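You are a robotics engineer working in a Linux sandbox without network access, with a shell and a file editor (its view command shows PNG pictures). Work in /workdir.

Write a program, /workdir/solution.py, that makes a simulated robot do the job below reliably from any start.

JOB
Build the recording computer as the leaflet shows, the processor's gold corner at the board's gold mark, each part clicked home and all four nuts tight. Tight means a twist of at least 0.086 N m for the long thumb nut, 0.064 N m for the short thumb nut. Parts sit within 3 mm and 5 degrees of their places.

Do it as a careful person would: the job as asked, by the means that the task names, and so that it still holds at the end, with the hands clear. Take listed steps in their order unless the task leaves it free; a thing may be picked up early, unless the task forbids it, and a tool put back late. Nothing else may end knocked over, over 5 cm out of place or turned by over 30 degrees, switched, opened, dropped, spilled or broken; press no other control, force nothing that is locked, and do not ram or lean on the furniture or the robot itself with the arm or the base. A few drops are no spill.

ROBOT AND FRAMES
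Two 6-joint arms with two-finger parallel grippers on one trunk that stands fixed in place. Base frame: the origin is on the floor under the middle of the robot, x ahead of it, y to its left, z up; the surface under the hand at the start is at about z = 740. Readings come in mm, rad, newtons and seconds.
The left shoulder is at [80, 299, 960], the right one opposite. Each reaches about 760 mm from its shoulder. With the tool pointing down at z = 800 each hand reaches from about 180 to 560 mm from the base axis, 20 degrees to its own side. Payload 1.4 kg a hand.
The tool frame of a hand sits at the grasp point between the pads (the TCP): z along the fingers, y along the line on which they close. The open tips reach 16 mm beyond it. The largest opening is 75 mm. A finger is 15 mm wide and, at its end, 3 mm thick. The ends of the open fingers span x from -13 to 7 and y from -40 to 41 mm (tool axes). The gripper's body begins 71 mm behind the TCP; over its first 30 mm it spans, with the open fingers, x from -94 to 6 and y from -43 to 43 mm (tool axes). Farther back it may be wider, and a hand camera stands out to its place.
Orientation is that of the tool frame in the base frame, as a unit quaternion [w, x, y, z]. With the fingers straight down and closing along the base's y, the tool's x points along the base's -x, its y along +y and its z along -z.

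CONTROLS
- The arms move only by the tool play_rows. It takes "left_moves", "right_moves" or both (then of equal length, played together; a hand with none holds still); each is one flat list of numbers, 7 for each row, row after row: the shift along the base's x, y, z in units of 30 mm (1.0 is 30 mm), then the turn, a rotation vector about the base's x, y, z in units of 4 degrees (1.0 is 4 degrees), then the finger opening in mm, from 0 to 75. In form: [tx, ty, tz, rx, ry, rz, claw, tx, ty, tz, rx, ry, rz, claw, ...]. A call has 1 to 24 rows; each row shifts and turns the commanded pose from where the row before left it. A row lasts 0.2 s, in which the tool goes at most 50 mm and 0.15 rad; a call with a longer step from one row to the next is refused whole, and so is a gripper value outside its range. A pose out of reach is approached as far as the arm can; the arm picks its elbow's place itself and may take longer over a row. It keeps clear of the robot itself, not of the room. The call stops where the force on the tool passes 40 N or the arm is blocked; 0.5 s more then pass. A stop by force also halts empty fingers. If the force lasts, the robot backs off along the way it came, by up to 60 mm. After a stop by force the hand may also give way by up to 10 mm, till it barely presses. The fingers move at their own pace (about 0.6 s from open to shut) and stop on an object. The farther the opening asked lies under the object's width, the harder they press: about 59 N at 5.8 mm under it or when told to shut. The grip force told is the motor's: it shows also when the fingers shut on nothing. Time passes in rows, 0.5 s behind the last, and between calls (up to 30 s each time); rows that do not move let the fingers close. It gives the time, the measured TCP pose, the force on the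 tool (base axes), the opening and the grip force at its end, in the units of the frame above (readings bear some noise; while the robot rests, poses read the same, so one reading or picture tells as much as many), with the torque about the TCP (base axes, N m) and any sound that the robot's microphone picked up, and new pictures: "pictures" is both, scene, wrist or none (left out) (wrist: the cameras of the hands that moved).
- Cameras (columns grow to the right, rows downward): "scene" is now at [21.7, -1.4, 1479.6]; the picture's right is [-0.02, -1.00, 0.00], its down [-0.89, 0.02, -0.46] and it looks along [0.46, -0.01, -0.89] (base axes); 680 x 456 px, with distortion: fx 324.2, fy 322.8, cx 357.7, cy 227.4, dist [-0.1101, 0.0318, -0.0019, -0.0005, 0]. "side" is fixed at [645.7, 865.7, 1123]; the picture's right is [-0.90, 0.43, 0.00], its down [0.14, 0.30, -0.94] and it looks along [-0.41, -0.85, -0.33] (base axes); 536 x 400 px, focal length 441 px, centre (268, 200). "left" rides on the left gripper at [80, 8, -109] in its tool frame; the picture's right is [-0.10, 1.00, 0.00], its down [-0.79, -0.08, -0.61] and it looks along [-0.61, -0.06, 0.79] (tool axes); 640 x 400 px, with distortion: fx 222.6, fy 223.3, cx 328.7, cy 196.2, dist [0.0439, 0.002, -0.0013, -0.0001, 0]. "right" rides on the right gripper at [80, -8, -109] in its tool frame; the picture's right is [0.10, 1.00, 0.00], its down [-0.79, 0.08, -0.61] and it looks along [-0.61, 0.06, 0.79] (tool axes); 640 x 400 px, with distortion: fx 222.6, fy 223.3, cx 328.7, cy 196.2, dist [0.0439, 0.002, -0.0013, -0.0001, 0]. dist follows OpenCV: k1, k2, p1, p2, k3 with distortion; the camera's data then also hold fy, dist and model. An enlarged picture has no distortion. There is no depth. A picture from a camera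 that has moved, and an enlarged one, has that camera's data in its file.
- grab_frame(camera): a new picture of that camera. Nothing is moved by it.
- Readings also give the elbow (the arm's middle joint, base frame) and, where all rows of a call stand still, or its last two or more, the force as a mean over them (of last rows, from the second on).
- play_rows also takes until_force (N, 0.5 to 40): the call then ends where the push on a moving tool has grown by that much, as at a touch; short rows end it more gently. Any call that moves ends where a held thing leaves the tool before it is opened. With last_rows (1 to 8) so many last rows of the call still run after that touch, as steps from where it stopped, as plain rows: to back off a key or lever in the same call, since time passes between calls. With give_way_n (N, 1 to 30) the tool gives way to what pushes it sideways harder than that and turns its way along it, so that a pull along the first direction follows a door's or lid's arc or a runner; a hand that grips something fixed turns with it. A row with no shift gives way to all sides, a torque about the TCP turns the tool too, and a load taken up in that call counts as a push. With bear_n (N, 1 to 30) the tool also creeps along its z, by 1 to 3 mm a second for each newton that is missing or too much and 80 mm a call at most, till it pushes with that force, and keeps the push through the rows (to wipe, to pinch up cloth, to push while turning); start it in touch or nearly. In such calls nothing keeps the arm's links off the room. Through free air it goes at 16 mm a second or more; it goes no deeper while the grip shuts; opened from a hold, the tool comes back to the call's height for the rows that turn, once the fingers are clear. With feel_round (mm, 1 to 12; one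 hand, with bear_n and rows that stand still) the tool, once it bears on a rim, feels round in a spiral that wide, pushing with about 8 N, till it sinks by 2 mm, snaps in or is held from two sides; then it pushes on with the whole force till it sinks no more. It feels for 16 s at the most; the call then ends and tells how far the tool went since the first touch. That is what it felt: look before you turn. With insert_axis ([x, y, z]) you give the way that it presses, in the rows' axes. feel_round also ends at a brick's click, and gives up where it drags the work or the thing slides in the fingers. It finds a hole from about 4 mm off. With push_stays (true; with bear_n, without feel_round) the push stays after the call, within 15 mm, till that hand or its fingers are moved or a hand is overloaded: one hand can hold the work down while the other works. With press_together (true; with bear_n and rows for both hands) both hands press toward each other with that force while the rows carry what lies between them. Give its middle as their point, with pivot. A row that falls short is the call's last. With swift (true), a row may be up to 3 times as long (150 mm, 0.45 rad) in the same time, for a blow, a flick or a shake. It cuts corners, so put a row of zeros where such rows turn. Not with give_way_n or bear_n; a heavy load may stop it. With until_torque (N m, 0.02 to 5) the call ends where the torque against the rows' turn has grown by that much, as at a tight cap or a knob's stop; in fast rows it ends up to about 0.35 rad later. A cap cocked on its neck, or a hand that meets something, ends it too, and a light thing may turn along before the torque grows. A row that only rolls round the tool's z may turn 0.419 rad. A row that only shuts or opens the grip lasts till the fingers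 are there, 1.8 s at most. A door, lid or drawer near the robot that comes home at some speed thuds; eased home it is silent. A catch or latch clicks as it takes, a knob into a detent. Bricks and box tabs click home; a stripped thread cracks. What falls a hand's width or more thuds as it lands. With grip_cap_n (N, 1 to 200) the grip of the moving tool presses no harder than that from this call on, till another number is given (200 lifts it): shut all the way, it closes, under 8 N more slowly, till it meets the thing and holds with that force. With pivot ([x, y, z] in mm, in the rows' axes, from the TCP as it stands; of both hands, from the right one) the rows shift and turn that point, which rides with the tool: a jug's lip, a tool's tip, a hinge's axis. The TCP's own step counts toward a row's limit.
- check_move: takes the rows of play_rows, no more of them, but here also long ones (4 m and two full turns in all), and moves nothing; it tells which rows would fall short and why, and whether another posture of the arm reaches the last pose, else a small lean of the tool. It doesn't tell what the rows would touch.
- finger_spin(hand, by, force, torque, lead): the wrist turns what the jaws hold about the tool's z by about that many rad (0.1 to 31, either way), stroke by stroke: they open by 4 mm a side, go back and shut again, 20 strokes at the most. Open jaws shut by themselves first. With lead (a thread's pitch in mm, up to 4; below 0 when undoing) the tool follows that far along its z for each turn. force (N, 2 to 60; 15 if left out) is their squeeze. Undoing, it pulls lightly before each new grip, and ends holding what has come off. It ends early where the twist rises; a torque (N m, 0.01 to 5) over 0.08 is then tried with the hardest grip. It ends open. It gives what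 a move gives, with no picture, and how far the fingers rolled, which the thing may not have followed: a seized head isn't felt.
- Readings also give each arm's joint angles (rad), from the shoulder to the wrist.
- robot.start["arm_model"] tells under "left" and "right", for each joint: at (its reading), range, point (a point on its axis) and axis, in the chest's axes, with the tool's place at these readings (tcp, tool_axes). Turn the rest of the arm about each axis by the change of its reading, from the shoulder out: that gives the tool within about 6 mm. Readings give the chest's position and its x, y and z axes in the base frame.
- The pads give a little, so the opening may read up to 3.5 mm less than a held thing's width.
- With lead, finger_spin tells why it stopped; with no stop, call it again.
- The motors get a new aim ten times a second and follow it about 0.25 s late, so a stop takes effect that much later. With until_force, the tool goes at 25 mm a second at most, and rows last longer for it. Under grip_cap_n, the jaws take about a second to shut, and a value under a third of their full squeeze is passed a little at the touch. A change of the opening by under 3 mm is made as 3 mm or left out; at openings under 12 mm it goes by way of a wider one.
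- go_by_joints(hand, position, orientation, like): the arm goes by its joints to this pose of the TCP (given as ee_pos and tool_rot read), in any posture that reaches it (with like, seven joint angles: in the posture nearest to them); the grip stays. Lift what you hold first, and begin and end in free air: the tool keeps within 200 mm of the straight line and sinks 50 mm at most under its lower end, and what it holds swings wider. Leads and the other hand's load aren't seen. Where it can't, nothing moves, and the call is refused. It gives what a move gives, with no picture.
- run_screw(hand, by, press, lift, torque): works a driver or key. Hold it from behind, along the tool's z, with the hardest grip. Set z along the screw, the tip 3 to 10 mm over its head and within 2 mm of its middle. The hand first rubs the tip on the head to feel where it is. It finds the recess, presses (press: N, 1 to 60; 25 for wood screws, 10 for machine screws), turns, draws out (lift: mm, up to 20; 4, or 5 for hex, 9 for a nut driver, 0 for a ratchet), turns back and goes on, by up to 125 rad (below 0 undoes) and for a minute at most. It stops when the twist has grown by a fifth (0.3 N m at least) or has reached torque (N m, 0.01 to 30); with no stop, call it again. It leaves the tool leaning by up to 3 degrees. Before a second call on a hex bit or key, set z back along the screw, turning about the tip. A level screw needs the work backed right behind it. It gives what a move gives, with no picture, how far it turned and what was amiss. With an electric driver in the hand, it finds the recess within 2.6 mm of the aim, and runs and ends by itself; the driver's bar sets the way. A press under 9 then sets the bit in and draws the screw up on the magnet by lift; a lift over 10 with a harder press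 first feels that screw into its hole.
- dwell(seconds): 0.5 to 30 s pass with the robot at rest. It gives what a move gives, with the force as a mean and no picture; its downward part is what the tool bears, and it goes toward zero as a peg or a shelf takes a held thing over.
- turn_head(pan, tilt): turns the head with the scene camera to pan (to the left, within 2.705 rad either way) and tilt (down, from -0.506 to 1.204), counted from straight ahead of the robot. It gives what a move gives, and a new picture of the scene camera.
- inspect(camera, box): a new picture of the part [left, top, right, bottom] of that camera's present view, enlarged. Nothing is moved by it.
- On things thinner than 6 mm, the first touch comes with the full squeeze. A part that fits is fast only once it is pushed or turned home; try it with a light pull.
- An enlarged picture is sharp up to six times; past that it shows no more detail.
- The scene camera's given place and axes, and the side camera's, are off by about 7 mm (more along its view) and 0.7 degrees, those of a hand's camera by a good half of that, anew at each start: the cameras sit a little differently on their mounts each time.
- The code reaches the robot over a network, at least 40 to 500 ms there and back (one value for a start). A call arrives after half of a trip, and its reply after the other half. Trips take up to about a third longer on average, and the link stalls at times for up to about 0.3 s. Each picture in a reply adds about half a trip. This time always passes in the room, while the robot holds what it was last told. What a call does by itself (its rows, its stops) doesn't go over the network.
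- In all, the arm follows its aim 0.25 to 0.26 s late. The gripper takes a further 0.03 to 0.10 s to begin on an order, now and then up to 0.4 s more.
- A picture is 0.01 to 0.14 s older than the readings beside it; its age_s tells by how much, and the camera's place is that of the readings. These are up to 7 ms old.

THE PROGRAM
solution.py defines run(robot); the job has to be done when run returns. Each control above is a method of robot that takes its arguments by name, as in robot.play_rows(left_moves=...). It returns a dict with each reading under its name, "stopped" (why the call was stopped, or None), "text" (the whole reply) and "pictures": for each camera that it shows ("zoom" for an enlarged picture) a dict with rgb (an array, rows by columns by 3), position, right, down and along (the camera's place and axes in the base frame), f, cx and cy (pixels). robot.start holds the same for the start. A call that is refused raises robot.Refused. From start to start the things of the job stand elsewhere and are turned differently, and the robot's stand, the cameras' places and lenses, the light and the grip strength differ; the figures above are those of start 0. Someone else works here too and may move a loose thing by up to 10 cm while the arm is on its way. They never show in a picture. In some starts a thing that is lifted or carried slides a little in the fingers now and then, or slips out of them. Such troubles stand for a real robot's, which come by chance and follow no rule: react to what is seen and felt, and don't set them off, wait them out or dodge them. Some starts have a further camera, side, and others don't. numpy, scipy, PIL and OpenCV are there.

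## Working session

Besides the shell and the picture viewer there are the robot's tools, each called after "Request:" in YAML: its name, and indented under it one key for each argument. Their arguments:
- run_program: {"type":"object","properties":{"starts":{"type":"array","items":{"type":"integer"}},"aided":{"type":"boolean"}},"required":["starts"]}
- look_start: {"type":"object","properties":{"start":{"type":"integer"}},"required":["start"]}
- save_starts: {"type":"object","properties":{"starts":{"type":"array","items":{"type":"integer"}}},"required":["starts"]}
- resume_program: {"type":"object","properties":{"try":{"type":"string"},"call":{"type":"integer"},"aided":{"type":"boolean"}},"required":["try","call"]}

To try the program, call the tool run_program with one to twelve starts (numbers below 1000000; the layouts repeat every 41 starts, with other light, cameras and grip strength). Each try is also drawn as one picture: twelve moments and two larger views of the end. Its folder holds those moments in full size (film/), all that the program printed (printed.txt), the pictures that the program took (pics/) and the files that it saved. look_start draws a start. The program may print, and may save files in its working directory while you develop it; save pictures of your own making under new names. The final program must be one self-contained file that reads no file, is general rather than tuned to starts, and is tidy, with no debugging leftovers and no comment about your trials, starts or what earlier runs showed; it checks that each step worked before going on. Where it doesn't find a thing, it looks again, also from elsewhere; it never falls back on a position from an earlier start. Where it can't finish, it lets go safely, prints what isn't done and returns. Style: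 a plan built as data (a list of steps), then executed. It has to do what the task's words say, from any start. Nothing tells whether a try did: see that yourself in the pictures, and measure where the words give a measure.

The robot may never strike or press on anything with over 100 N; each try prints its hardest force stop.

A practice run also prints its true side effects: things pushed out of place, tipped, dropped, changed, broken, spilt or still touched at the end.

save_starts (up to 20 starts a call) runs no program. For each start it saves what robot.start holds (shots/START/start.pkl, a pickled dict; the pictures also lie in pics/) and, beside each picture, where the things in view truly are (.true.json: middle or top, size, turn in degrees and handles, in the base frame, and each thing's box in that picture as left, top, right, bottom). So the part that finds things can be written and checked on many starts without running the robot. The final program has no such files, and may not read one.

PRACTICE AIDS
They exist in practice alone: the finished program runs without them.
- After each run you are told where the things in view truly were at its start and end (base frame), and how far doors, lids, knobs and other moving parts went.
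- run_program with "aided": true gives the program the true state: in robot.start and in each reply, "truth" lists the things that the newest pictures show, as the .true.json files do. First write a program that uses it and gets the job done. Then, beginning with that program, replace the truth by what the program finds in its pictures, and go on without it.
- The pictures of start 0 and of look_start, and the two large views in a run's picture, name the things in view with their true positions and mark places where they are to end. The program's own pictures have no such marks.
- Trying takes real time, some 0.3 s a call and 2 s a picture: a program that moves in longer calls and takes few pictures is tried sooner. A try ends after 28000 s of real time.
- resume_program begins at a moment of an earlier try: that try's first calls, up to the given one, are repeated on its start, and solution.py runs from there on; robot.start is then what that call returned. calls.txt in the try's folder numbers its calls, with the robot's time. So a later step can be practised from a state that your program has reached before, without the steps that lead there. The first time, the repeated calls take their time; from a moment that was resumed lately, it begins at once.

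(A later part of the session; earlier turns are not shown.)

```bash
cd /workdir && cat src/b_models.py src/d_finding.py
```

```text
from a_geometry import *


# ---------------------------------------------------------------- the robot's own shapes

def pm(half, middle=0.0):
    return middle - half, middle + half


def finger_shape(side):
    """One finger, its inner face at y = 0."""
    shape = Shape(3.0)
    levels = ((16, -5, 3), (3, -17, 5.1), (-11, -33, 7.6), (-35, -72, 17), (-60, -100, 22))
    for pair in zip(levels, levels[1:]):
        shape.solid([(x, y, z) for z, back, thick in pair
                     for x, y in ((6.3, 0), (back, 0), (6.3, side * thick), (back, side * 0.6 * thick))])
    return shape


def finger_outline(opening):
    """The edges of both fingers that the hand's camera sees."""
    shape = Shape(1.0)
    outer = ((3.06, 14.4), (4.93, 3.9), (6.5, -5.1), (7.6, -11.1), (10.06, -17.1), (13.4, -25.1))
    inner = ((6.3, 16), (-4.6, 16), (-7.7, 12.9), (-16.7, 2.9), (-23, -7.1))
    for side in (1, -1):
        y = side * opening / 2
        for chain in ([(6.3, y + side * t, z) for t, z in outer], [(x, y, z) for x, z in inner]):
            for a, b in zip(chain, chain[1:]):
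                shape.line(a, b)
        shape.line((6.3, y + side * 0.4, 16), (6.3, y + side * 2.4, 16), 4)
    return shape


FINGERS = {side: finger_shape(side) for side in (1, -1)}
PALM = (Shape(8.0).box((-96, 8), pm(44), (-87, -58)).rod(-44, 0, 34, (-200, -85)).box((-85, 5), pm(40), (-280, -195))
        .box((-20, 70), pm(14), (-135, -115)).box((62, 100), pm(26), (-140, -104)))
FOREARM_SHAPE = Shape(15.0).rod(0, 0, 48, (-35, 280))
TRUNK = Shape(15.0).box((-100, 165), pm(432), (798, 866)).box((-100, 115), pm(250), (600, 800))
TABLE_TOP = Shape(400.0).box((0, 1200), pm(1000), (TABLE - 200, TABLE))


def finger_bodies(tool, opening):
    return [(shape, tool @ shift(y=side * opening / 2)) for side, shape in FINGERS.items()]


def hand_bodies(tool, opening):
    return finger_bodies(tool, opening) + [(PALM, tool)]


# ---------------------------------------------------------------- the frame with its board; z = 0 is the table

BOARD_TOP = 26.4
MEMORY_SLOTS = [(x, 41.8) for x in (-82, 82, -104, 104)]
STUDS = [(x, 50) for x in (-52, 52)]
POSTS = [(-141, -58.2), (-141, -103.1)]
BAYS = [(145, 30), (173, 30)]


def frame_shape():
    shape = Shape(4.0).box((-156, 192), pm(130), (8.6, 12.6), foot=0.3).box(pm(122), pm(122), (24.8, BOARD_TOP), foot=0.3)

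    def socket(xs, ys, top):
        shape.box(xs, ys, (BOARD_TOP, top), foot=0.5)

    for x, y in MEMORY_SLOTS:
        socket(pm(3.47, x), pm(71, y), 32.4)
    socket((-110.5, -19.5), pm(4.04, -58), 37.4)
    socket((-110.5, -83), pm(4.04, -103), 37.4)
    socket(pm(14, 82), pm(14, -82), 31.4)
    socket(pm(23.5), pm(23.5, 50), 31.4)
    for x, y in itertools.product((-18.5, 18.5), (31.5, 68.5)):
        shape.box(pm(5, x), pm(5, y), (31.4, 34.4), 0, 0, 0)
    for x, y in STUDS:
        shape.rod(x, y, 3.6, (BOARD_TOP, 40), 0.3, 0.3, 0).rod(x, y, 2, (40, 57), 0.3, 0.3, 0)
    for x, y in POSTS:
        shape.rod(x, y, 4.6, (12.6, 91.3), 0.5, 0.3, 0).rod(x, y, 2, (91.3, 102), 0.5, 0.3, 0)
    for x, y in BAYS:
        shape.box(pm(8.1, x), pm(39.8, y), (12.6, 32.6))
    shape.box(pm(42), (84, 106), (BOARD_TOP, 37), 0, 0, 0)
    shape.paint("green", (-60, 60), (-115, -15), BOARD_TOP).paint("green", (-68, -30), (20, 80), BOARD_TOP, 3)
    return shape.paint("grey", (128, 186), (-124, -50), 12.6).paint("grey", (-152, -130), (-30, 124), 12.6)


# ---------------------------------------------------------------- the parts; z = 0 is a part's lowest point

def processor_shape():
    shape = Shape(1.5).box(pm(20), pm(20), (0, 2), sides=0, foot=0.5).box(pm(19.1), pm(19.1), (2, 6.2), foot=0.3)
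    shape.line((-5.1, -19.1, 6.2), (-19.1, -5.1, 6.2), 3)
    shape.dots("gold", [(x - 17, y - 17, 6.2) for x in (0, 2, 4, 6) for y in (0, 2, 4, 6) if x + y < 8])
    return shape.paint("grey", (-5, 16), (-5, 16), 6.2)


def heat_sink_shape():
    shape = Shape().box(pm(60), pm(9), (4, 7), sides=0, foot=0.3).box(pm(28), pm(28), (7, 36.1), top=0.3)
    shape.box(pm(28), pm(28), (36.1, 41.1), foot=0).rect(pm(25.3), pm(25.3), 41.1).box(pm(18), pm(18), (0, 4), 0, 0, 0)
    for x in (-52, 52):
        shape.ring(x, 0, 7, 2.7).paint("grey", pm(4, 0.8 * x), pm(6), 7, 3)
    return shape.paint("grey", pm(23), pm(23), 41.1)


def fan_shape():
    shape = Shape().box(pm(25), pm(25), (0, 20)).ring(0, 0, 20, 23.4, 0.5)
    shape.dots("blue", [(r * np.cos(a), r * np.sin(a), 20) for r in (12, 16, 19) for a in np.arange(16) * PI / 8])
    return shape.dots("grey", [(x, y, 20) for x in (-22, 22) for y in (-22, 22)] + [(0, 0, 20)])


def chip_cooler_shape():
    shape = Shape(2.0).box(pm(18), pm(18), (5.4, 21)).box(pm(10), pm(10), (0, 5.4), 0, 0, 0)
    return shape.paint("purple", pm(16), pm(16), 21, 7)


def nut_shape(height, colour):
    shape = Shape(1.5).rod(0, 0, 10, (height - 12, height), 1, 0.5, 0.4).rod(0, 0, 5.5, (0, height - 12), 0, 0.4, 0.5)
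    shape.ring(0, 0, height, 2.25, 1.5).ring(0, 0, 0, 2.25, 1.5)
    around = [(np.cos(a), np.sin(a)) for a in np.arange(12) * PI / 6]
    rings = ((7, height), (4.5, height), (4, 0), (10, height - 6), (5.5, 0.5 * (height - 12)), (8, height - 12))
    return shape.dots(colour, [(r * c, r * s, z) for r, z in rings for c, s in around])


def memory_shape():
    shape = Shape(3.0).box(pm(3.3), pm(65.2), (6.8, 38.8)).box(pm(0.8), pm(66.7), (0, 6.8), 0, 0.3, 0.3)
    shape.rect(pm(2.4), pm(60), 39).paint("grey", 0, pm(56), 39, 12)
    for x, ys in itertools.product((-3.3, 3.3), ((-61, -25), (25, 61))):
        shape.paint("red", x, ys, (16, 35), 4)
    return shape


def card_shape(length, tongue):
    """A card; x = 0 at the hole in its tab, y = 0 in its board."""
    shape = Shape(3.0).box((-7.8, 14.5), pm(8), (62.2, 63), 2, 0, 0).ring(0, 0, 63, 3).box((14.1, 15), (-14, 6.2), (9, 63))
    return shape.box((15, length), pm(0.8), (8.5, 61), foot=0.7).box((32.7, tongue), pm(0.8), (0, 8.5), 0, 1, 1)


def graphics_shape():
    shape = card_shape(165, 119.3).box((43, 157), (-15.8, -0.8), (11, 58.5), 0.7, 0.7, 0.7)
    shape.paint("grey", (25, 158), 0.8, (15, 55), 7).paint("grey", (48, 152), -15.8, (15, 55), 7)
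    return shape.paint("grey", (48, 152), (-12, -4), 58.5)


def sound_shape():
    shape = card_shape(127, 55.8).box((54, 118), (-11, -0.8), (15, 54), 0.6, 0.6, 0.6)
    shape.box((15, 29), (-11, -0.8), (14, 54), 0.4, 0.4, 0.4)
    shape.paint("blue", (25, 122), 0.8, (15, 55), 7).paint("blue", (58, 114), -11, (18, 51), 6)
    return shape.paint("blue", (58, 114), (-9, -3), 54)


def drive_shape():
    shape = Shape(3.0).box(pm(3.5), pm(35), (0, 100), foot=0.5)
    shape.loop([(-3.55, y, z) for y, z in ((-27.6, 39.5), (27.6, 39.5), (27.6, 88.5), (-27.6, 88.5))])
    for y in (-1, 1):
        shape.paint("orange", -3.5, pm(1.5, 24.5 * y), (43, 85), 4).paint("grey", -3.5, 31.5 * y, (30, 95))
    return shape.paint("orange", -3.5, pm(22), (42, 45), 4).paint("grey", 0, pm(30), 100, 8)


# ---------------------------------------------------------------- what else stands on the table

def pin_board_shape():
    shape = Shape(4.0).box(pm(100), pm(22), (0, 10), foot=0.5)
    for x in (-75, -25, 25, 75):
        shape.rod(x, 0, 2, (10, 20), 0.2, 0, 0)
    return shape


def leaflet_shape(height):
    """The leaflet on its stand, up to a height."""
    lean = 0.27 * height
    shape = Shape(5.0).solid([(x, y, z) for y in pm(210) for x, z in ((0, 0), (lean, height), (2.2 * lean, 0))])
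    shape.line((-0.2, -210, 1), (-0.2, 210, 1))
    for y in pm(210):
        shape.line((-0.2, y, 1), (lean - 0.2, y, height), 3)
    return shape.paint("grey", 1.2, pm(204), 5, 40)


# ---------------------------------------------------------------- kinds of things

@dataclass(eq=False)
class Rest:
    """A way to lie: the side that points down, the height of what bears it, and how far it may stray from both."""
    down: np.ndarray
    height: float = 0.0
    degrees: float = 0.5
    mm: float = 0.5
    rare: bool = False
    level: tuple = (0, 0, 0)    # an axis about which it cannot lean


@dataclass(eq=False)
class Grasp:
    pose: np.ndarray            # of the tool, in the part's frame
    width: float
    cost: float


def pinch(axis, width, points, cost=0.0):
    """Grasps that close along an axis at one of the points, the best point first, with the fingers at any angle."""
    first = np.roll(axis, 1)
    for point, sign, angle in itertools.product(points, (1, -1), rad(np.arange(0, 360, 15))):
        way = apply(turn(axis * angle), first)
        pose = axes(np.cross(sign * axis, way), sign * axis, way, point) @ shift(-0.7, 0, -12)
        yield Grasp(pose, width, cost + norm(np.subtract(point, points[0])) / 40)


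@dataclass(eq=False)
class Kind:
    name: str
    shape: Shape
    colour: str                 # what gives it away in a picture
    folds: int                  # how many turns about its z leave it the same; 0 if it is round
    rests: list
    pinches: list = ()

    def resting(self, rest, yaw):
        """Its pose in that rest, with its middle over the origin."""
        T = turn(Z * yaw) @ (turn(Y * PI) if rest.down[2] > 0.99 else swing(rest.down, -Z))
        x, y, _ = apply(T, self.shape.ball()[0])
        return shift(-x, -y, TABLE + rest.height - apply(T, self.shape.wire)[:, 2].min()) @ T

    def likenesses(self):
        """The turns that leave it the same."""
        return np.array([turn(Z * a) for a in np.linspace(0, 2 * PI, self.folds or 24, endpoint=False)])

    def grasps(self):
        """Its grasps in which nothing but the pads touches it."""
        body = [(self.shape, np.eye(4))]
        return [grasp for entry in self.pinches for grasp in pinch(*entry)
                if clearance(finger_bodies(grasp.pose, grasp.width + 2), body, 1) > 0
                and clearance([(PALM, grasp.pose)], body, 6) > 5]


def block(name, length, width, height):
    return Kind(name, Shape(4.0).box(pm(length / 2), pm(width / 2), (0, height), foot=0.5), "", 2, [Rest(-Z)])


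def tumbled(*downs):
    return [Rest(down, 0, 3, 3, True) for down in downs]


def nut_rests(side):
    return [Rest(down, height, degrees) for down, degrees in ((-Z, 0.5), (Z, 0.5), (side, 3)) for height in (0, 10)]


def upright(*heights):
    return [(0, 0, z) for z in heights]


CARD_RESTS = [Rest(-Z, 8, 2, level=Y)] + [Rest(side * Y, 0, 6, 6) for side in (1, -1)] + [
    Rest(unit(side * Y + lean * Z), 3, 8, 6, True) for side in (1, -1) for lean in (0.3, -0.3)]

FRAME = Kind("frame", frame_shape(), "green", 1, [Rest(-Z, 8.6 + dz, 0.3, 15) for dz in (0, -14, 14)])
LEAFLET_FOOT = Kind("leaflet", leaflet_shape(60), "", 1, [Rest(-Z)])
LEAFLET = Kind("leaflet", leaflet_shape(320), "", 1, [Rest(-Z)])
PIN_BOARD = Kind("pin board", pin_board_shape(), "", 2, [Rest(-Z)])
MEMORY_RACK = block("memory rack", 132, 151, 14)
CARD_RACK = block("card rack", 170, 122, 16)
STAND = block("stand", 140, 90, 18)
PROCESSOR = Kind("processor", processor_shape(), "gold", 1, [Rest(-Z, 26), Rest(-Z, rare=True)] + tumbled(Z),
                 [(axis, 40, upright(4.5, 6, 7.5)) for axis in (X, Y)])
HEAT_SINK = Kind("heat sink", heat_sink_shape(), "grey", 2, [Rest(-Z)] + tumbled(Z, Y),
                 [(axis, 56, upright(26, 33)) for axis in (X, Y)])
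LONG_NUT = Kind("long nut", nut_shape(46, "grey"), "", 0, nut_rests(unit(X - 0.132 * Z)), [(Y, 20, upright(39))])
FAN = Kind("fan", fan_shape(), "blue", 4, [Rest(-Z)] + tumbled(X), [(X, 50, upright(12, 15))])
MEMORY = Kind("memory stick", memory_shape(), "red", 2, [Rest(-Z, 6.5, 3, level=X)] + tumbled(X),
              [(X, 6.6, [(0, y, z) for y in (0, 14, 35, 55) for z in (26, 32)]), (Z, 39, [(0, 0, 19.5), (0, 35, 19.5)], 1)])
CHIP_COOLER = Kind("chip cooler", chip_cooler_shape(), "purple", 4, [Rest(-Z)] + tumbled(X), [(X, 36, upright(12, 15))])
GRAPHICS = Kind("graphics card", graphics_shape(), "grey", 1, CARD_RESTS,
                [(Y, 16.6, [(x, -7.5, z) for x, z in ((76, 44), (60, 44), (95, 44), (120, 44), (145, 35))]),
                 (Z, 61, [(x, y, 30.5) for x in (90, 65, 112) for y in (0, -4)], 0.3),
                 (Z, 47.5, [(x, -8, 34.75) for x in (90, 65, 120)], 0.3)])
SOUND = Kind("sound card", sound_shape(), "blue", 1, CARD_RESTS,
             [(Y, 11.8, [(x, -5.1, z) for x, z in ((62, 44), (80, 44), (105, 35))]), (Y, 1.6, [(42, 0, 50)]),
              (Z, 52.5, [(x, y, 34.75) for x in (70, 100) for y in (0, -4)], 0.3),
              (Z, 39, [(x, -7, 34.5) for x in (70, 100)], 0.3)])
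SHORT_NUT = Kind("short nut", nut_shape(17, "gold"), "gold", 0, nut_rests(X), [(Y, 20, upright(10, 12.5))])
DRIVE = Kind("drive", drive_shape(), "orange", 1, [Rest(-Z, 5, 2, level=X)] + tumbled(X, -X),
             [(X, 7, [(0, 0, 80), (0, 0, 90), (0, 20, 80), (0, -20, 80), (0, 20, 50), (0, -20, 50), (0, 0, 20)]),
              (Y, 70, upright(80, 50), 1.5)])
from c_vision import *

AREA = (130, 780), (-660, 720)
SEARCH_ORDER = [SOUND, MEMORY, CHIP_COOLER, FAN, GRAPHICS, HEAT_SINK, PROCESSOR, DRIVE, SHORT_NUT, LONG_NUT]
NEIGHBOURS = {(MEMORY, MEMORY): [(-32, 0, 20), (32, 0, 20)], (DRIVE, DRIVE): [(35, 0, 50), (-35, 0, 50)],
              (PROCESSOR, DRIVE): [(52, 0, 29), (87, 0, 29)]}


# ---------------------------------------------------------------- finding things in the head's picture

@dataclass(eq=False)
class Thing:
    kind: Kind
    pose: np.ndarray
    rest: Rest
    score: float = 0.0
    eye: np.ndarray = None      # from where it was last seen
    seat: np.ndarray = None     # its pose in the frame, once it is built in

    @property
    def body(self):
        return self.kind.shape, self.pose

    @property
    def middle(self):
        return apply(self.pose, self.kind.shape.ball()[0])

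    def surround(self, margin, pose=None):
        """Corners of a box round it."""
        points = apply(self.pose if pose is None else pose, self.kind.shape.wire)
        return np.array(list(itertools.product(*zip(points.min(0) - margin, points.max(0) + margin))))

    def settled(self):
        """Its pose, put exactly into its rest."""
        T = about(self.middle, swing(self.pose[:3, :3] @ self.rest.down, -Z)) @ self.pose
        return shift(z=TABLE + self.rest.height - apply(T, self.kind.shape.wire)[:, 2].min()) @ T

    def slack(self, degrees, mm):
        """How firmly it is taken to stay in its rest, and within so much of its place on the table."""
        level = np.r_[self.pose[:3, :3] @ self.rest.level / rad(0.2), 0, 0, 0]
        return spread([self.rest.degrees, self.rest.degrees, degrees], [mm, mm, self.rest.mm]) + np.outer(level, level)


class Finder:
    """Finds things of known kinds in one picture of the table."""

    def __init__(self, picture, bodies, ghosts=()):
        self.picture = picture
        self.bodies = list(bodies)
        self.ghosts = list(ghosts)
        self.view = picture.from_above(*AREA, TABLE, 2.0)
        bare = (self.view.valid * self.view.free_of(self.bodies + picture.screens))[60:-60, 60:260] > 0
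        self.wood = np.median(chroma(self.view.rgb[60:-60, 60:260][bare if bare.any() else ~bare]), 0)
        field = edge_field(self.view, 0.5)
        self.corners = cv2.GaussianBlur(norm(field, axis=2), (0, 0), 3) - norm(cv2.GaussianBlur(field, (0, 0), 3), axis=2)

    def peaks(self, evidence, blur, gap, least, count):
        """Places on the table where the evidence peaks, apart from what is known already."""
        evidence = evidence * self.view.valid * self.view.free_of(self.bodies + self.view.screens, 2)
        evidence = cv2.GaussianBlur(evidence.astype(np.float32), (0, 0), blur / 2)
        places = []
        while len(places) < count and evidence.max() > least:
            place = cv2.minMaxLoc(evidence)[3]
            cv2.circle(evidence, place, int(gap / 2), 0, -1)
            places.append(self.view.on_level(np.array(place), TABLE))
        return places

    def seeds(self, kind):
        """Where to look for a kind: first by its colour, then wherever there are corners."""
        size = kind.shape.ball()[1]
        places = []
        if kind.colour:
            evidence = likeness(self.view.smooth(), self.wood, kind.colour) * (self.corners if kind.colour == "grey" else 1)
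            places = self.peaks(evidence, 0.3 * size, 0.9 * size, 0.01, 4)
        return places + self.peaks(self.corners, max(3.0, 0.15 * size), 0.9 * size, 0.04, 3 if places else 12)

    def refine(self, thing, reach):
        """Fits a thing to the picture and scores it."""
        shape, guess = thing.kind.shape, thing.settled()
        for grain, reaches in ((reach / 3.5, (reach, reach / 2)), (0, (1.6, 0.9))):
            part = self.picture.cut(thing.surround(2 * reach), grain)
            if part is None:
                return thing
            thing.pose, share, _ = fit(shape, thing.pose, [part], self.bodies, thing.slack(20, 10), reaches, guess)
        colour = colour_share(part, self.wood, shape, thing.pose, self.bodies)
        telling = thing.kind.colour or (thing.kind is LONG_NUT and abs(thing.rest.down[2]) < 0.9)
        thing.score = share * (0.5 + 0.5 * colour if telling else 1.0) - 0.04 * thing.rest.rare
        return thing

    def near(self, kind, seed, radius, rests):
        """The best match of a kind within a radius of a place on the table."""
        middle, size = kind.shape.ball()
        cell = float(np.clip(size / 28, 1.0, 4.0))
        tries = []
        for rest in rests:
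            folds = (kind.folds or 1000) if abs(rest.down[2]) > 0.99 else 1
            yaws = np.linspace(0, 2 * PI / folds, int(np.ceil(2.6 * size / cell / folds)), endpoint=False)
            poses = [kind.resting(rest, yaw) for yaw in yaws]
            x, y, _ = self.view.on_level(self.view.project(seed), apply(poses[0], middle)[2])
            found = hunt(self.picture, self.wood, kind.shape, [shift(x, y) @ T for T in poses], radius, cell, self.bodies)
            others = [entry for entry in found if apart(entry[1], found[0][1])[1] > 40]
            tries += [(score, Thing(kind, pose, rest, eye=self.picture.eye)) for score, pose in found[:1] + others[:1]]
        tries.sort(key=lambda entry: -entry[0])
        things = [self.refine(thing, 2.2 * cell) for score, thing in tries[:4] if score > 0.7 * tries[0][0]]
        taken = [apply(T, middle) for shape, T in self.bodies + self.ghosts if shape is kind.shape]
        things = [thing for thing in things if all(norm(thing.middle - place) > 14 for place in taken)]
        return max(things, key=lambda thing: thing.score, default=None)

    def find(self, kind, hints=(), radius=None, least=0.46):
        """The best match of a kind, or None; it looks at the hinted places first. It counts as known from then on."""
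        seeds = list(hints) + ([] if radius else self.seeds(kind))
        best = None
        for rare, seed in itertools.product((False, True), seeds):
            rests = [rest for rest in kind.rests if rest.rare == rare]
            thing = self.near(kind, seed, radius or 0.5 * kind.shape.ball()[1] + 14, rests)
            if thing and thing.score > (best.score if best else least):
                best = thing
            if best and best.score > 0.58:
                break
        if best:
            self.bodies.append(best.body)
        return best

    def behind(self, point):
        """The place on the table that the camera sees behind a point."""
        return self.view.on_level(self.view.project(point), TABLE)

    def parts(self, wanted, former=()):
        """Looks for one part of each kind listed, first where such parts were before or may stand in a row."""
        found = []
        for kind in sorted(wanted, key=SEARCH_ORDER.index):
            hints = [apply(thing.pose, place) for thing in found for place in NEIGHBOURS.get((thing.kind, kind), ())]
            hints = [thing.middle for thing in former if thing.kind is kind] + hints
            hints = [self.behind(point) for point in hints if all(norm(point - t.middle) > 15 for t in found)]
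            thing = self.find(kind, hints)
            found += [thing] if thing else []
        return found

    def furniture(self, frame, parts, former=()):
        """The racks, from the parts that stand in them or else from the picture, and the pin board."""
        found = []
        x, y, _ = frame.middle
        for kind, owners, seed in ((MEMORY_RACK, {MEMORY: (0, 0, 0)}, (x + 100, y + 300)),
                                   (STAND, {PROCESSOR: (35, 0, 0)}, (x + 120, y - 350)),
                                   (CARD_RACK, {GRAPHICS: (97, -30, 0), SOUND: (97, 30, 0)}, (x - 100, y + 330)),
                                   (PIN_BOARD, {}, (x - 130, y - 330))):
            standing = [thing for thing in parts if thing.kind in owners and thing.rest is thing.kind.rests[0]]
            thing = next((thing for thing in former if thing.kind is kind), None)
            if standing and not (thing and self.refine(thing, 2).score > 0.25):
                place = np.mean([apply(thing.pose, owners[thing.kind]) for thing in standing], 0)
                thing = Thing(kind, flat(*place[:2], yaw_of(standing[0].pose)), kind.rests[0])
            elif not standing:
                thing = self.find(kind, [thing.middle if thing else np.r_[seed, TABLE]], 120 if thing else 190, 0.25) or thing
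            found += [thing] if thing else []
        return found
```

```bash
cd /workdir && cat src/f_bench.py src/g_planning.py
```

```text
from e_arm import *

HEAD = {"pan": 0.03, "tilt": 1.08}
WIDE_VIEW = [80, 0, 560, 300]
SEEN = 0.45         # the share of its edges that has to be found for a thing to count as seen


# ---------------------------------------------------------------- what is known of the table

class Bench:
    """The things on the table and the looks by which they are kept track of. The head's camera sets the world's axes."""

    def __init__(self, rig, kinds):
        self.rig = rig
        self.kinds = kinds
        self.things = []
        self.ghosts = []            # bodies that a close look showed not to be there
        self.head = self.frame = self.rim = self.table_chart = self.board_chart = None

    def bodies(self, *but):
        return [thing.body for thing in self.things if thing not in but]

    def missing(self):
        return list((Counter(self.kinds) - Counter(thing.kind for thing in self.things)).elements())

    def on_table(self, points, margin):
        """Which points lie among the things that stood on the table, and so surely over it."""
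        return (points[:, :2] @ self.rim[:, :2].T + self.rim[:, 2]).max(1) < -margin

    def move_frame(self, pose):
        self.frame.pose = self.board_chart.frame = flat(*pose[:2, 3], yaw_of(pose))
        for thing in self.things:
            if thing.seat is not None:
                thing.pose = self.frame.pose @ thing.seat

    def holder(self):
        return next((arm for arm in self.rig.arms if arm.held), None)

    def head_view(self, points):
        """An enlarged picture of these points by the head's camera."""
        shot = self.rig.inspect("scene", self.rig.lenses["scene"].box(apply(inv(self.head), points), 2))
        screens = [body for arm in self.rig.arms for body in arm.bodies(arm.pose, arm.width)] + [(TRUNK, np.eye(4))]
        return Picture(shot["rgb"], shot["f"], (shot["cx"], shot["cy"]), self.head, screens)

    def follow_frame(self):
        """Makes sure that the frame lies where it did, or follows it if it has slid."""
        frame = self.frame
        pose, share, _ = fit(FRAME.shape, frame.pose, [self.head_view(frame.surround(0))], self.bodies(frame),
                             spread((0.01, 0.01, 2), (5, 5, 0.02)), (6, 3, 1.5, 1))
        LOG("  frame %.2f" % share, ST(frame.pose, pose))
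        if share < 0.6 * SEEN:
            raise Astray("the frame has moved")
        if np.dot(apart(pose, frame.pose), (1, 2.5)) > 0.7:
            self.move_frame(pose)

    def panorama(self):
        """The whole table at the head camera's sharpest."""
        lens = self.rig.lenses["scene"]
        grid = np.array(list(itertools.product(np.arange(150, 781, 30), np.arange(-660, 721, 30), (TABLE, TABLE + 60))))
        pixels = lens.pixels(apply(inv(self.head), grid))
        pixels = pixels[((pixels > 0) & (pixels < lens.size)).all(1)]
        width, height = (math.ceil(v / 6) for v in lens.size)
        tiles = []
        for top in range(int(pixels[:, 1].min()), int(pixels[:, 1].max()) - 8, height - 6):
            columns = pixels[(pixels[:, 1] >= top) & (pixels[:, 1] < top + height), 0]
            count = math.ceil((np.ptp(columns) - 8) / (width - 8))
            for left in np.linspace(columns.min(), columns.max() - width, count).astype(int).tolist():
                shot = self.rig.inspect("scene", [left, top, left + width, top + height])
                tiles.append(Picture(shot["rgb"], shot["f"], (shot["cx"], shot["cy"]), self.head))
        whole = mosaic(tiles)
        whole.screens = [(TRUNK, np.eye(4))]
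        return whole

    def first_view(self):
        """Turns the head to the table, finds the frame and levels the world's axes by it."""
        self.head = camera_pose(self.rig.call("turn_head", **HEAD)["pictures"]["scene"])
        self.rig.call("dwell", seconds=2)
        picture = self.panorama()
        found = Finder(picture, []).find(FRAME)
        if not found:
            raise Trouble("the frame is not to be seen")
        self.frame = Thing(FRAME, flat(*found.pose[:2, 3], yaw_of(found.pose)), Rest(-Z, 8.6, 0.1, 0.2))
        self.head = picture.pose = self.frame.pose @ inv(found.pose) @ self.head
        self.board_chart = Chart([picture], self.frame.pose, pm(122), pm(122), BOARD_TOP, 0.5, 16)
        return picture

    def later_view(self):
        """Looks again, and finds the frame again."""
        picture = self.panorama()
        found = Finder(picture, []).near(FRAME, self.frame.middle, 200, [self.frame.rest])
        if found and found.score > 0.35:
            self.move_frame(found.pose)
        return picture

    def survey(self):
        """Finds all loose things anew with the head's camera and charts the table."""
        picture = self.later_view() if self.frame else self.first_view()
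        fixed = [thing for thing in self.things[1:] if thing.seat is not None or any(arm.held is thing for arm in self.rig.arms)
                 or thing.kind in self.kinds and TRUNK.hides(picture.eye, thing.middle[None])[0]]
        fixed = [self.frame] + fixed
        former, self.things = [thing for thing in self.things if thing not in fixed], list(fixed)
        finder = Finder(picture, self.bodies(), self.ghosts)
        x = max(self.frame.pose[0, 3] + 280, 640)
        foot = finder.find(LEAFLET_FOOT, [np.array([x, 0, TABLE])], 220, 0.3)
        self.things.append(Thing(LEAFLET, foot.pose if foot else flat(x - 40, 0, 0), LEAFLET.rests[0]))
        finder.bodies.append(self.things[-1].body)
        parts = finder.parts(self.missing(), former)
        self.things += parts + finder.furniture(self.frame, parts, former)
        if self.rim is None:
            feet = [thing.middle[None] for thing in self.things] + [apply(self.frame.pose, FRAME.shape.corners[0] * 0.9)]
            self.rim = ConvexHull(np.vstack(feet)[:, :2]).equations
        self.table_chart = Chart([picture], np.eye(4), (130, 860), (-700, 760), TABLE, 1.0, 36)
        self.table_chart.forget(picture, self.bodies() + picture.screens)
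        LOG("survey", [(t.kind.name, round(t.score, 2)) for t in self.things if 0 < t.score < 0.6], "missing", [k.name for k in self.missing()])
        SHOT(picture.cut(np.array([[160, -560, 740], [160, 600, 740], [760, 620, 740], [760, -550, 740]]), 1.0), self.bodies(), "survey")

    def look(self, arm, box=WIDE_VIEW):
        """A picture by a hand's camera; it also tells the arm where it truly is."""
        picture = arm.picture(box)
        J = arm.calibration.slopes(arm.calibration.state, arm.mount @ shift(z=250))[3:]
        doubt = np.sqrt(np.trace(J @ arm.calibration.cover @ J.T))
        for reach in sorted({float(np.clip(3 * doubt, 5, 40)), 40.0}):
            picture.pose = arm.pose @ arm.mount
            count, cover = locate(picture, [self.table_chart, self.board_chart], self.bodies(), reach, 4, 15)
            before = arm.pose  # dev
            placed = count >= (25 if reach > 12 else 10) and arm.calibration.observe(
                arm.mount, picture.pose, 2 * cover + np.linalg.inv(spread(0.04, 0.15)))
            LOG("  look", arm.hand, round(doubt, 1), round(reach), count, placed, ST(before, arm.pose))
            if placed:
                break
        arm.update()
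        picture.pose, picture.screens = arm.pose @ arm.mount, finger_bodies(arm.pose, arm.width)
        return picture

    def sight(self, arm, thing, mm):
        """Fits a resting thing, known to about so many mm, to a close-up; True if it is there."""
        picture = arm.close_up(thing.surround(2 * mm + 4))
        rests = [rest for rest in thing.kind.rests if thing.kind.folds == 0 and (rest.down == thing.rest.down).all()]
        tries = []
        for rest in rests if thing.rest in rests else [thing.rest]:
            way = thing.middle - thing.eye
            other = Thing(thing.kind, shift(*way * (rest.height - thing.rest.height) / way[2]) @ thing.pose, rest)
            prior = other.slack(np.degrees(mm / thing.kind.shape.ball()[1]), mm)
            guess = other.settled() if rest.mm < 2 else other.pose
            pose, share = recognise([picture], thing.kind.shape, guess, self.bodies(thing), prior)
            tries.append((share - 0.04 * apart(guess, pose)[0] / mm, share, pose, rest))
        _, share, pose, rest = max(tries, key=lambda entry: entry[0])
        LOG("  sight", thing.kind.name, [(round(t[0], 2), round(t[1], 2)) for t in tries], rest.height, ST(thing.pose, pose))
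        SHOT(picture, [(thing.kind.shape, pose)], "sight")
        if share > SEEN:
            thing.pose, thing.rest, thing.eye = pose, rest, picture.eye
        return share > SEEN

    def sight_held(self, arm, giver, guess, mm):
        """The pose of the thing in the giver's hand, as the other arm sees it."""
        thing = giver.held
        picture = arm.close_up(thing.surround(2 * mm + 4, guess))
        picture.screens += hand_bodies(guess @ inv(giver.hold), giver.width)
        pose, share = recognise([picture], thing.kind.shape, guess, [], spread_in(arm.pose @ shift(z=30), guess, 0.4 * mm, mm))
        LOG("  sight held %.2f" % share, ST(guess, pose))
        SHOT(picture, [(thing.kind.shape, pose)], "air")
        if share < SEEN:
            raise Trouble(f"the {thing.kind.name} is not to be made out in the other hand")
        return pose

    def seek(self, picture, thing):
        """Looks for a thing round its last place; it is struck off if it is not found."""
        finder = Finder(picture, self.bodies(thing))
        found = finder.find(thing.kind, [finder.behind(thing.middle)], 45) or finder.find(thing.kind, least=0.55)
        LOG("  seek", thing.kind.name, found and (round(found.score, 2), ST(thing.pose, found.pose)))
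        SHOT(picture, [(found or thing).body], "seek")
        if not found:
            self.ghosts.append(thing.body)
        self.things.remove(thing)
        self.things += [found] if found else []
        return found

    def check_hold(self, arm, pictures):
        """Fits the held thing to pictures, as it was taken or as it may have slipped."""
        thing, tool = arm.held, arm.pose
        shape, others = thing.kind.shape, self.bodies(thing)
        taken, doubt, width = arm.grasped
        guess = tool @ taken

        def slack(degrees, mm):
            return spread_in(tool @ shift(z=10), guess, (0.4, degrees, 0.4), (mm, 0.25, mm))

        pose, share, _ = fit(shape, thing.pose, pictures, others, slack(0.7 * doubt, doubt), (1.2, 0.7), guess)
        slipped, better = recognise(pictures, shape, guess, others, slack(4, 3))
        if better < 1.2 * SEEN:
            slipped, better = max((slipped, better), recognise(pictures, shape, guess, others, slack(12, 7)), key=lambda entry: entry[1])
        LOG("  hold %.2f %.2f" % (share, better), ST(taken, inv(tool) @ pose), ST(taken, inv(tool) @ slipped), "SLIP" if better > share + 0.08 else "")
        if better > share + 0.08:
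            pose, share, arm.grasped = slipped, better, (inv(tool) @ slipped, 1.0, width)
        arm.hold = inv(tool) @ pose
        arm.update()
        for picture in pictures: SHOT(picture, [thing.body, self.frame.body], "hold")  # dev
        if share < 0.7 * SEEN:
            raise Trouble(f"the {thing.kind.name} is not to be made out in the hand")

    def views(self, arm, points):
        """Close-ups of a spot on the frame by the hand and the head, and the frame's pose as that hand sees it."""
        wide, close, head = self.look(arm), arm.close_up(points), self.head_view(points)
        pose, share, _ = fit(FRAME.shape, self.frame.pose, [wide, close], self.bodies(self.frame),
                             spread((0.1, 0.1, 0.5), (1, 1, 0.3)), (2, 1, 0.6))
        LOG("  views %.2f" % share, ST(self.frame.pose, pose))
        if share < 0.6 * SEEN:
            raise Astray("the frame has moved")
        head.pose = pose @ inv(self.frame.pose) @ self.head
        return [close, head], pose

    def measure(self, arm, thing, seat, degrees, mm):
        """The pose, relative to its seat, of a part that has been let go on the frame; None if it is not there."""
        pictures, frame = self.views(arm, thing.surround(10))
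        guess = frame @ inv(self.frame.pose) @ thing.pose
        pose, share = recognise(pictures, thing.kind.shape, guess, self.bodies(thing), spread(degrees, mm))
        LOG("  measure %.2f" % share, ST(frame @ seat, pose))
        for picture in pictures: SHOT(picture, [(thing.kind.shape, pose)], "measure")  # dev
        return inv(frame @ seat) @ pose if share > 0.8 * SEEN else None
from f_bench import *

HOVER = 30.0        # mm between a grasp and the pose from which it is approached
ROOMY = 30.0        # mm that a travelling hand keeps from all things
SURROUNDINGS = [(TABLE_TOP, np.eye(4)), (TRUNK, np.eye(4))]
MEETING_PLACES = np.array([axes(*R.T, place) for place in ((360, 0, 960), (430, 0, 940))
                           for R in Rotation.random(1500, random_state=0).as_matrix()])


# ---------------------------------------------------------------- planning who takes a part how

def opening_for(grasp, gap=4.0):
    return min(75.0, grasp.width + 2 * gap)


def free_spots(bench, thing):
    """Places with room for a thing, well within what surely is table."""
    grid = np.array(list(itertools.product(np.arange(220, 600, 20), np.arange(-460, 461, 20), [TABLE + 8])))
    free = np.min([(apply(inv(T), grid) @ planes[:, :3].T + planes[:, 3]).max(1)
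                   for shape, T in bench.bodies(thing) for planes, _, _ in shape.solids], 0)
    good = bench.on_table(grid, 10) & (free > thing.kind.shape.ball()[1] + 18)
    chosen = set()
    for aim in ((330, -330), (330, 330), (260, 0), (300, -150), (300, 150), (420, -250), (420, 250), (430, -400)):
        fault = norm(grid[good, :2] - aim, axis=1) - 2 * np.minimum(free[good], 90)
        chosen |= {tuple(grid[good][fault.argmin(), :2])} if good.any() else set()
    return sorted(chosen)


def viewpoint(bench, point):
    """An arm and a pose from which its camera sees a point from close by; None if there is none."""
    options = [(arm, downward(yaw, tilt, point) @ shift(50, 0, -back), tilt + back / 400) for arm in bench.rig.arms
               for yaw in rad(np.arange(0, 360, 30)) for tilt in (0, 0.35, 0.7) for back in (125, 175)]
    options = [(fault - 3 * min(arm.calibration.room(T), 0.3), arm, T) for arm, T, fault in options if arm.calibration.room(T) > 0.08]
    obstacles = bench.bodies() + SURROUNDINGS
    return next(((arm, T) for _, arm, T in sorted(options, key=lambda option: option[0])
                 if clearance(arm.bodies(T, 75), obstacles, 25) > 20
                 and not TRUNK.hides((T @ arm.mount)[:3, 3], np.array([point - 25 * X]))[0]), None)


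@dataclass(eq=False)
class Stance:
    """An arm with a grasp on a part that is in some place."""
    arm: Arm
    grasp: Grasp
    place: np.ndarray           # the part's pose
    likeness: np.ndarray        # the turn of the part in which the grasp is meant
    cost: float = 0.0
    in_air: bool = False

    @property
    def tool(self):
        return self.place @ self.likeness @ self.grasp.pose

    def away(self, mm):
        """The move by which the tool backs off on the way by which it comes and goes."""
        return shift(*mm * (-self.tool[:3, 2] if self.in_air else Z))


class Planner:
    """Finds stances that bring a part to its seat: take, put, and in between set down and take again, or hand over."""

    def __init__(self, bench, thing, seat, rise, spoiled=()):
        self.bench = bench
        self.thing = thing
        self.kind = thing.kind
        self.rise = rise
        self.spoiled = spoiled
        self.obstacles = SURROUNDINGS + [other.body for other in bench.things if other is not thing and not (
            other.kind is PIN_BOARD and clearance([thing.body], [other.body], 0) < -4)]
        self.holds = list(itertools.product(bench.rig.arms, self.kind.grasps))
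        self.places = {"start": thing.pose[None], "seat": seat[None], "air": MEETING_PLACES, "table": self.spots()}
        self.costs = functools.cache(self.costs)
        self.checked = functools.cache(self.checked)
        self.tipped = functools.cache(self.tipped)
        self.link = functools.cache(self.link)

    def spots(self):
        """Poses in which the part may be set down."""
        rests = [rest for rest in self.kind.rests if rest.height == 0 and self.kind not in (MEMORY, DRIVE)
                 and (self.kind.folds == 0 or rest.down[2] < -0.99 or self.kind in (GRAPHICS, SOUND) and not rest.rare)]
        poses = [shift(*spot) @ self.kind.resting(rest, yaw) for spot in free_spots(self.bench, self.thing) for rest in rests
                 for yaw in rad(np.arange(0, 360 / ((self.kind.folds or 360) if abs(rest.down[2]) > 0.99 else 1), 30))]
        return np.array(poses).reshape(-1, 4, 4)

    def costs(self, hold, where):
        """What a hold costs in each place and likeness, going by reach and tilt alone."""
        arm, grasp = hold
        tools = self.places[where][:, None] @ (self.kind.likenesses[:1 if where == "air" else None] @ grasp.pose)
        room = arm.calibration.room(tools)
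        if where == "air":
            room = np.minimum(room, arm.calibration.room(tools @ shift(z=-1.5 * HOVER)))
            cost = 3 * np.maximum(0.5 - room, 0) + np.maximum(tools[..., 2, 2], 0)
        else:
            room = np.minimum(room, arm.calibration.room(shift(z=HOVER + self.rise * (where == "seat")) @ tools) + 0.02)
            tilt = np.arccos(np.clip(-tools[..., 2, 2], -1, 1))
            cost = 4 * np.maximum(0.2 - room, 0) + (2.0 if where == "seat" else 0.7) * tilt ** 2
            cost += 3 * abs(tools[..., 2, 1]) * (self.kind.folds == 0)
            low = (tools[..., 2, :3] @ np.vstack(PALM.corners).T).min(-1) + tools[..., 2, 3]
            room = np.where((tilt > 1.6) | (low < TABLE + 6), 0, room)
        return np.where(room > 0.04, cost, np.inf)

    def tightness(self, stance, rise=0.0, least=1.0):
        """What the tight spots of a stance cost; infinite if the hand would keep less than a least gap."""
        gap = np.inf
        for mm in (0, 0.5 * HOVER, HOVER + rise):
            bodies = stance.arm.bodies(stance.away(mm) @ stance.tool, opening_for(stance.grasp, 3))
            gap = min(gap, clearance(bodies[:2], self.obstacles, 5) + (0.8 if mm == 0 else 0))
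            gap = min(gap, (clearance(bodies[2:], self.obstacles, 10) - 1.5) / 1.7) if gap >= least else gap
            if gap < least or stance.in_air and clearance(bodies + [(self.kind.shape, stance.place)], self.obstacles, 30) < 30:
                return np.inf
        return 1.5 / max(gap, 1) - 0.3

    def checked(self, hold, where, place, likeness):
        """The stance with all its costs, or None if it would touch something."""
        stance = Stance(*hold, self.places[where][place], self.kind.likenesses[likeness], in_air=where == "air")
        stance.cost = self.costs(hold, where)[place, likeness] + self.tightness(stance, self.rise * (where == "seat"))
        stance.cost += sum(3.0 for arm, T in self.spoiled if arm is stance.arm and max(apart(T, stance.tool)) < 12)
        return stance if stance.cost < np.inf else None

    def ends(self, where, holds):
        """The best stance of each hold at the start or the seat, cheapest first."""
        best = []
        for hold in holds:
            costs, stances = self.costs(hold, where)[0], []
            for likeness in np.argsort(costs)[:np.isfinite(costs).sum()]:
                if all(stance.cost > costs[likeness] + 0.1 for stance in stances):
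                    stances += filter(None, [self.checked(hold, where, 0, likeness)])
            best += sorted(stances, key=lambda stance: stance.cost)[:1]
        return sorted(best, key=lambda stance: stance.cost + stance.grasp.cost)

    def set_down(self, giver, taker):
        """Stances in which one hold sets the part down and another takes it."""
        costs = [self.costs(hold, "table") for hold in (giver, taker)]
        total = costs[0].min(1, initial=np.inf) + costs[1].min(1, initial=np.inf)
        for place in np.argsort(total)[:min(8, np.isfinite(total).sum())]:
            pair = [next(filter(None, (self.checked(hold, "table", place, likeness)
                                       for likeness in np.argsort(cost[place])[:4] if cost[place, likeness] < np.inf)), None)
                    for hold, cost in zip((giver, taker), costs)]
            if all(pair):
                return 2.0 + pair[0].cost + pair[1].cost, pair

    def tipped(self, hold):
        """A short nut may be let go tipped a little, and falls into its rest; so a hold may pass for these."""
        arm, grasp = hold
        turns = [about((0, 0, 12), turn(Y * rad(angle))) for angle in (-15, 15) if self.kind is SHORT_NUT]
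        return [(arm, Grasp(grasp.pose @ T, grasp.width, grasp.cost)) for T in turns]

    def hand_over(self, giver, taker):
        """Stances in which one hand passes the part to the other."""
        options = []
        for likeness in self.kind.likenesses[::1 if self.kind.folds else 3]:
            hold = taker[0], Grasp(likeness @ taker[1].pose, taker[1].width, 0)
            hands = [hand_bodies(grasp.pose, opening_for(grasp, 6)) for _, grasp in (giver, hold)]
            gap = clearance([hands[0][2]], hands[1], 32) / 4
            gap = min(gap, clearance([hands[1][2]], hands[0][:2], 32) / 4) if gap > 3 else gap
            gap = min(gap, clearance(hands[0][:2], hands[1][:2], 8)) if gap > 3 else gap
            if gap > 3:
                total = (self.costs(giver, "air") + self.costs(hold, "air"))[:, 0]
                for place in np.argsort(total)[:min(3, np.isfinite(total).sum())]:
                    pair = [self.checked(one, "air", place, 0) for one in (giver, hold)]
                    if all(pair) and clearance(*(s.arm.bodies(s.tool, 20)[2:] for s in pair), 20) > 12:
                        pair[1] = Stance(*taker, pair[1].place, likeness, pair[1].cost, True)
                        options.append((2.5 + 8 / gap + pair[0].cost + pair[1].cost, pair))
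                        break
        return min(options, key=lambda option: option[0], default=None)

    def link(self, giver, taker):
        """The cheapest way, and its cost, for the part to pass from one hold to another."""
        options = [self.set_down(giver, taker)]
        options += [] if options[0] else [self.set_down(hold, taker) for hold in self.tipped(giver)]
        options += [self.hand_over(giver, taker)] if giver[0] is not taker[0] and self.kind is not SHORT_NUT else []
        return min(filter(None, options), key=lambda option: option[0], default=None)

    def route(self, holder=None):
        """The cost and the stances, in pairs for taking the part and for putting it; no stances if there is no way."""
        if holder:
            hold = holder, Grasp(inv(holder.hold), holder.grasped[2] + 1, 0)
            firsts, lasts = [Stance(*hold, self.thing.pose, np.eye(4))], self.ends("seat", self.holds + [hold])
        else:
            firsts, lasts = self.ends("start", self.holds), self.ends("seat", self.holds)
        pairs = [(a.cost + a.grasp.cost + b.cost + 2 * b.grasp.cost, a, b) for a in firsts for b in lasts]
        pairs.sort(key=lambda entry: entry[0])
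        cost, best = min(((cost, [a, b]) for cost, a, b in pairs if (a.arm, a.grasp) == (b.arm, b.grasp)),
                         key=lambda entry: entry[0], default=(np.inf, None))
        for count, (ends, a, b) in enumerate(pairs):
            if ends + 2.5 > cost or count > (300 if best else 1500):
                break
            link = self.link((a.arm, a.grasp), (b.arm, b.grasp))
            if link and ends + link[0] < cost:
                cost, best = ends + link[0], [a, *link[1], b]
        order = np.random.default_rng(0).random(len(self.holds)) + [grasp.cost for _, grasp in self.holds]
        for (ends, a, b), k in itertools.product(pairs[:1] + pairs[1:60:12], np.argsort(order)):
            if ends + 7 > cost:
                break
            one = self.link((a.arm, a.grasp), self.holds[k])
            two = one and ends + one[0] + 3 < cost and self.link(self.holds[k], (b.arm, b.grasp))
            if two and ends + one[0] + two[0] < cost:
                cost, best = ends + one[0] + two[0], [a, *one[1], *two[1], b]
        return cost, best

    def stroke(self):
        """The stance from which a seated nut is best turned clockwise, and through what angle; None if there is none."""
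        def longest(good):
            runs = [next(n for n in range(15) if n == 14 or not good((first - n) % 24)) for first in range(24)]
            return max(runs), int(np.argmax(runs))

        def worth(hold, run):
            return run - 3 * self.costs(hold, "seat")[0].min() - 10 * hold[1].cost - 5 * any(
                arm is hold[0] for arm, _ in self.spoiled)

        bounds = {hold: longest(lambda k: self.costs(hold, "seat")[0, k] < np.inf)[0] for hold in self.holds}
        best = -np.inf, None
        for hold in sorted((hold for hold in bounds if bounds[hold] > 2), key=lambda hold: -worth(hold, bounds[hold])):
            if worth(hold, bounds[hold]) > best[0]:
                run, first = longest(lambda k: self.costs(hold, "seat")[0, k] < np.inf and self.checked(hold, "seat", 0, k))
                if run > 2 and worth(hold, run) > best[0]:
                    best = worth(hold, run), (self.checked(hold, "seat", 0, first), rad(15) * (run - 1))
        return best[1]


# ---------------------------------------------------------------- planning the way of an arm

def find_way(arm, target, obstacles):
    """Joint angles along a way to the target that keeps more clear of all things the farther it is from its ends."""
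    calibration, rng = arm.calibration, np.random.default_rng(0)
    first, last = calibration.q, calibration.joints(target)

    def gap(T):
        movers = arm.bodies(T) + ([(arm.held.kind.shape, T @ arm.hold)] if arm.held else [])
        return min(clearance(movers, obstacles + SURROUNDINGS[1:], ROOMY), 0.4 * clearance(movers, SURROUNDINGS[:1], ROOMY / 0.4))

    ends = [(T, gap(T)) for T in (arm.pose, target)]

    def clear(q):
        T = calibration.true_pose(q=q)
        need = min(min(0.7 * room, room) - 0.5 + 0.2 * norm(T[:3, 3] - end[:3, 3]) for end, room in ends)
        return gap(T) >= min(need, ROOMY)

    def stretch(a, b):
        count = max(1, math.ceil((abs(b - a) @ (450, 450, 350, 250, 200, 120)) / 45))
        return [a + (b - a) * k / count for k in range(1, count + 1)]

    backed = [T for end, _ in ends for mm in (40, 90, 150) for T in (shift(z=mm) @ end, end @ shift(z=-mm))]
    nodes = [first, last] + [calibration.joints(T) for T in backed if calibration.room(T) > 0.03]
    for width in (0.15, 0.3, 0.5, 0.7):
        nodes += [first + (last - first) * rng.random() + width * (rng.normal(size=6) - (0, 1, 0, 0, 0, 0)) for _ in range(30)]
        nodes[2:] = [q for q in nodes[2:] if room_of(q) > 0.03 and q[2] > 0.45 and tool_pose(arm.side, q)[0, 3] > 170 and clear(q)]
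        lengths = norm((np.array(nodes)[:, None] - nodes) * (3, 3, 2, 1, 1, 0.5), axis=2) + 0.2
        good = set()
        for _ in range(60):
            total, after = dijkstra(lengths, indices=1, return_predecessors=True)
            if np.isinf(total[0]):
                break
            chain = [0]
            while chain[-1] != 1:
                chain.append(after[chain[-1]])
            for a, b in zip(chain, chain[1:]):
                if (a, b) not in good and not all(clear(q) for q in stretch(nodes[a], nodes[b])[:-1]):
                    lengths[a, b] = lengths[b, a] = np.inf
                    break
                good.add((a, b))
            else:
                return [q for a, b in zip(chain, chain[1:]) for q in stretch(nodes[a], nodes[b])]
    raise Trouble(f"there is no clear way for the {arm.hand} arm")
```

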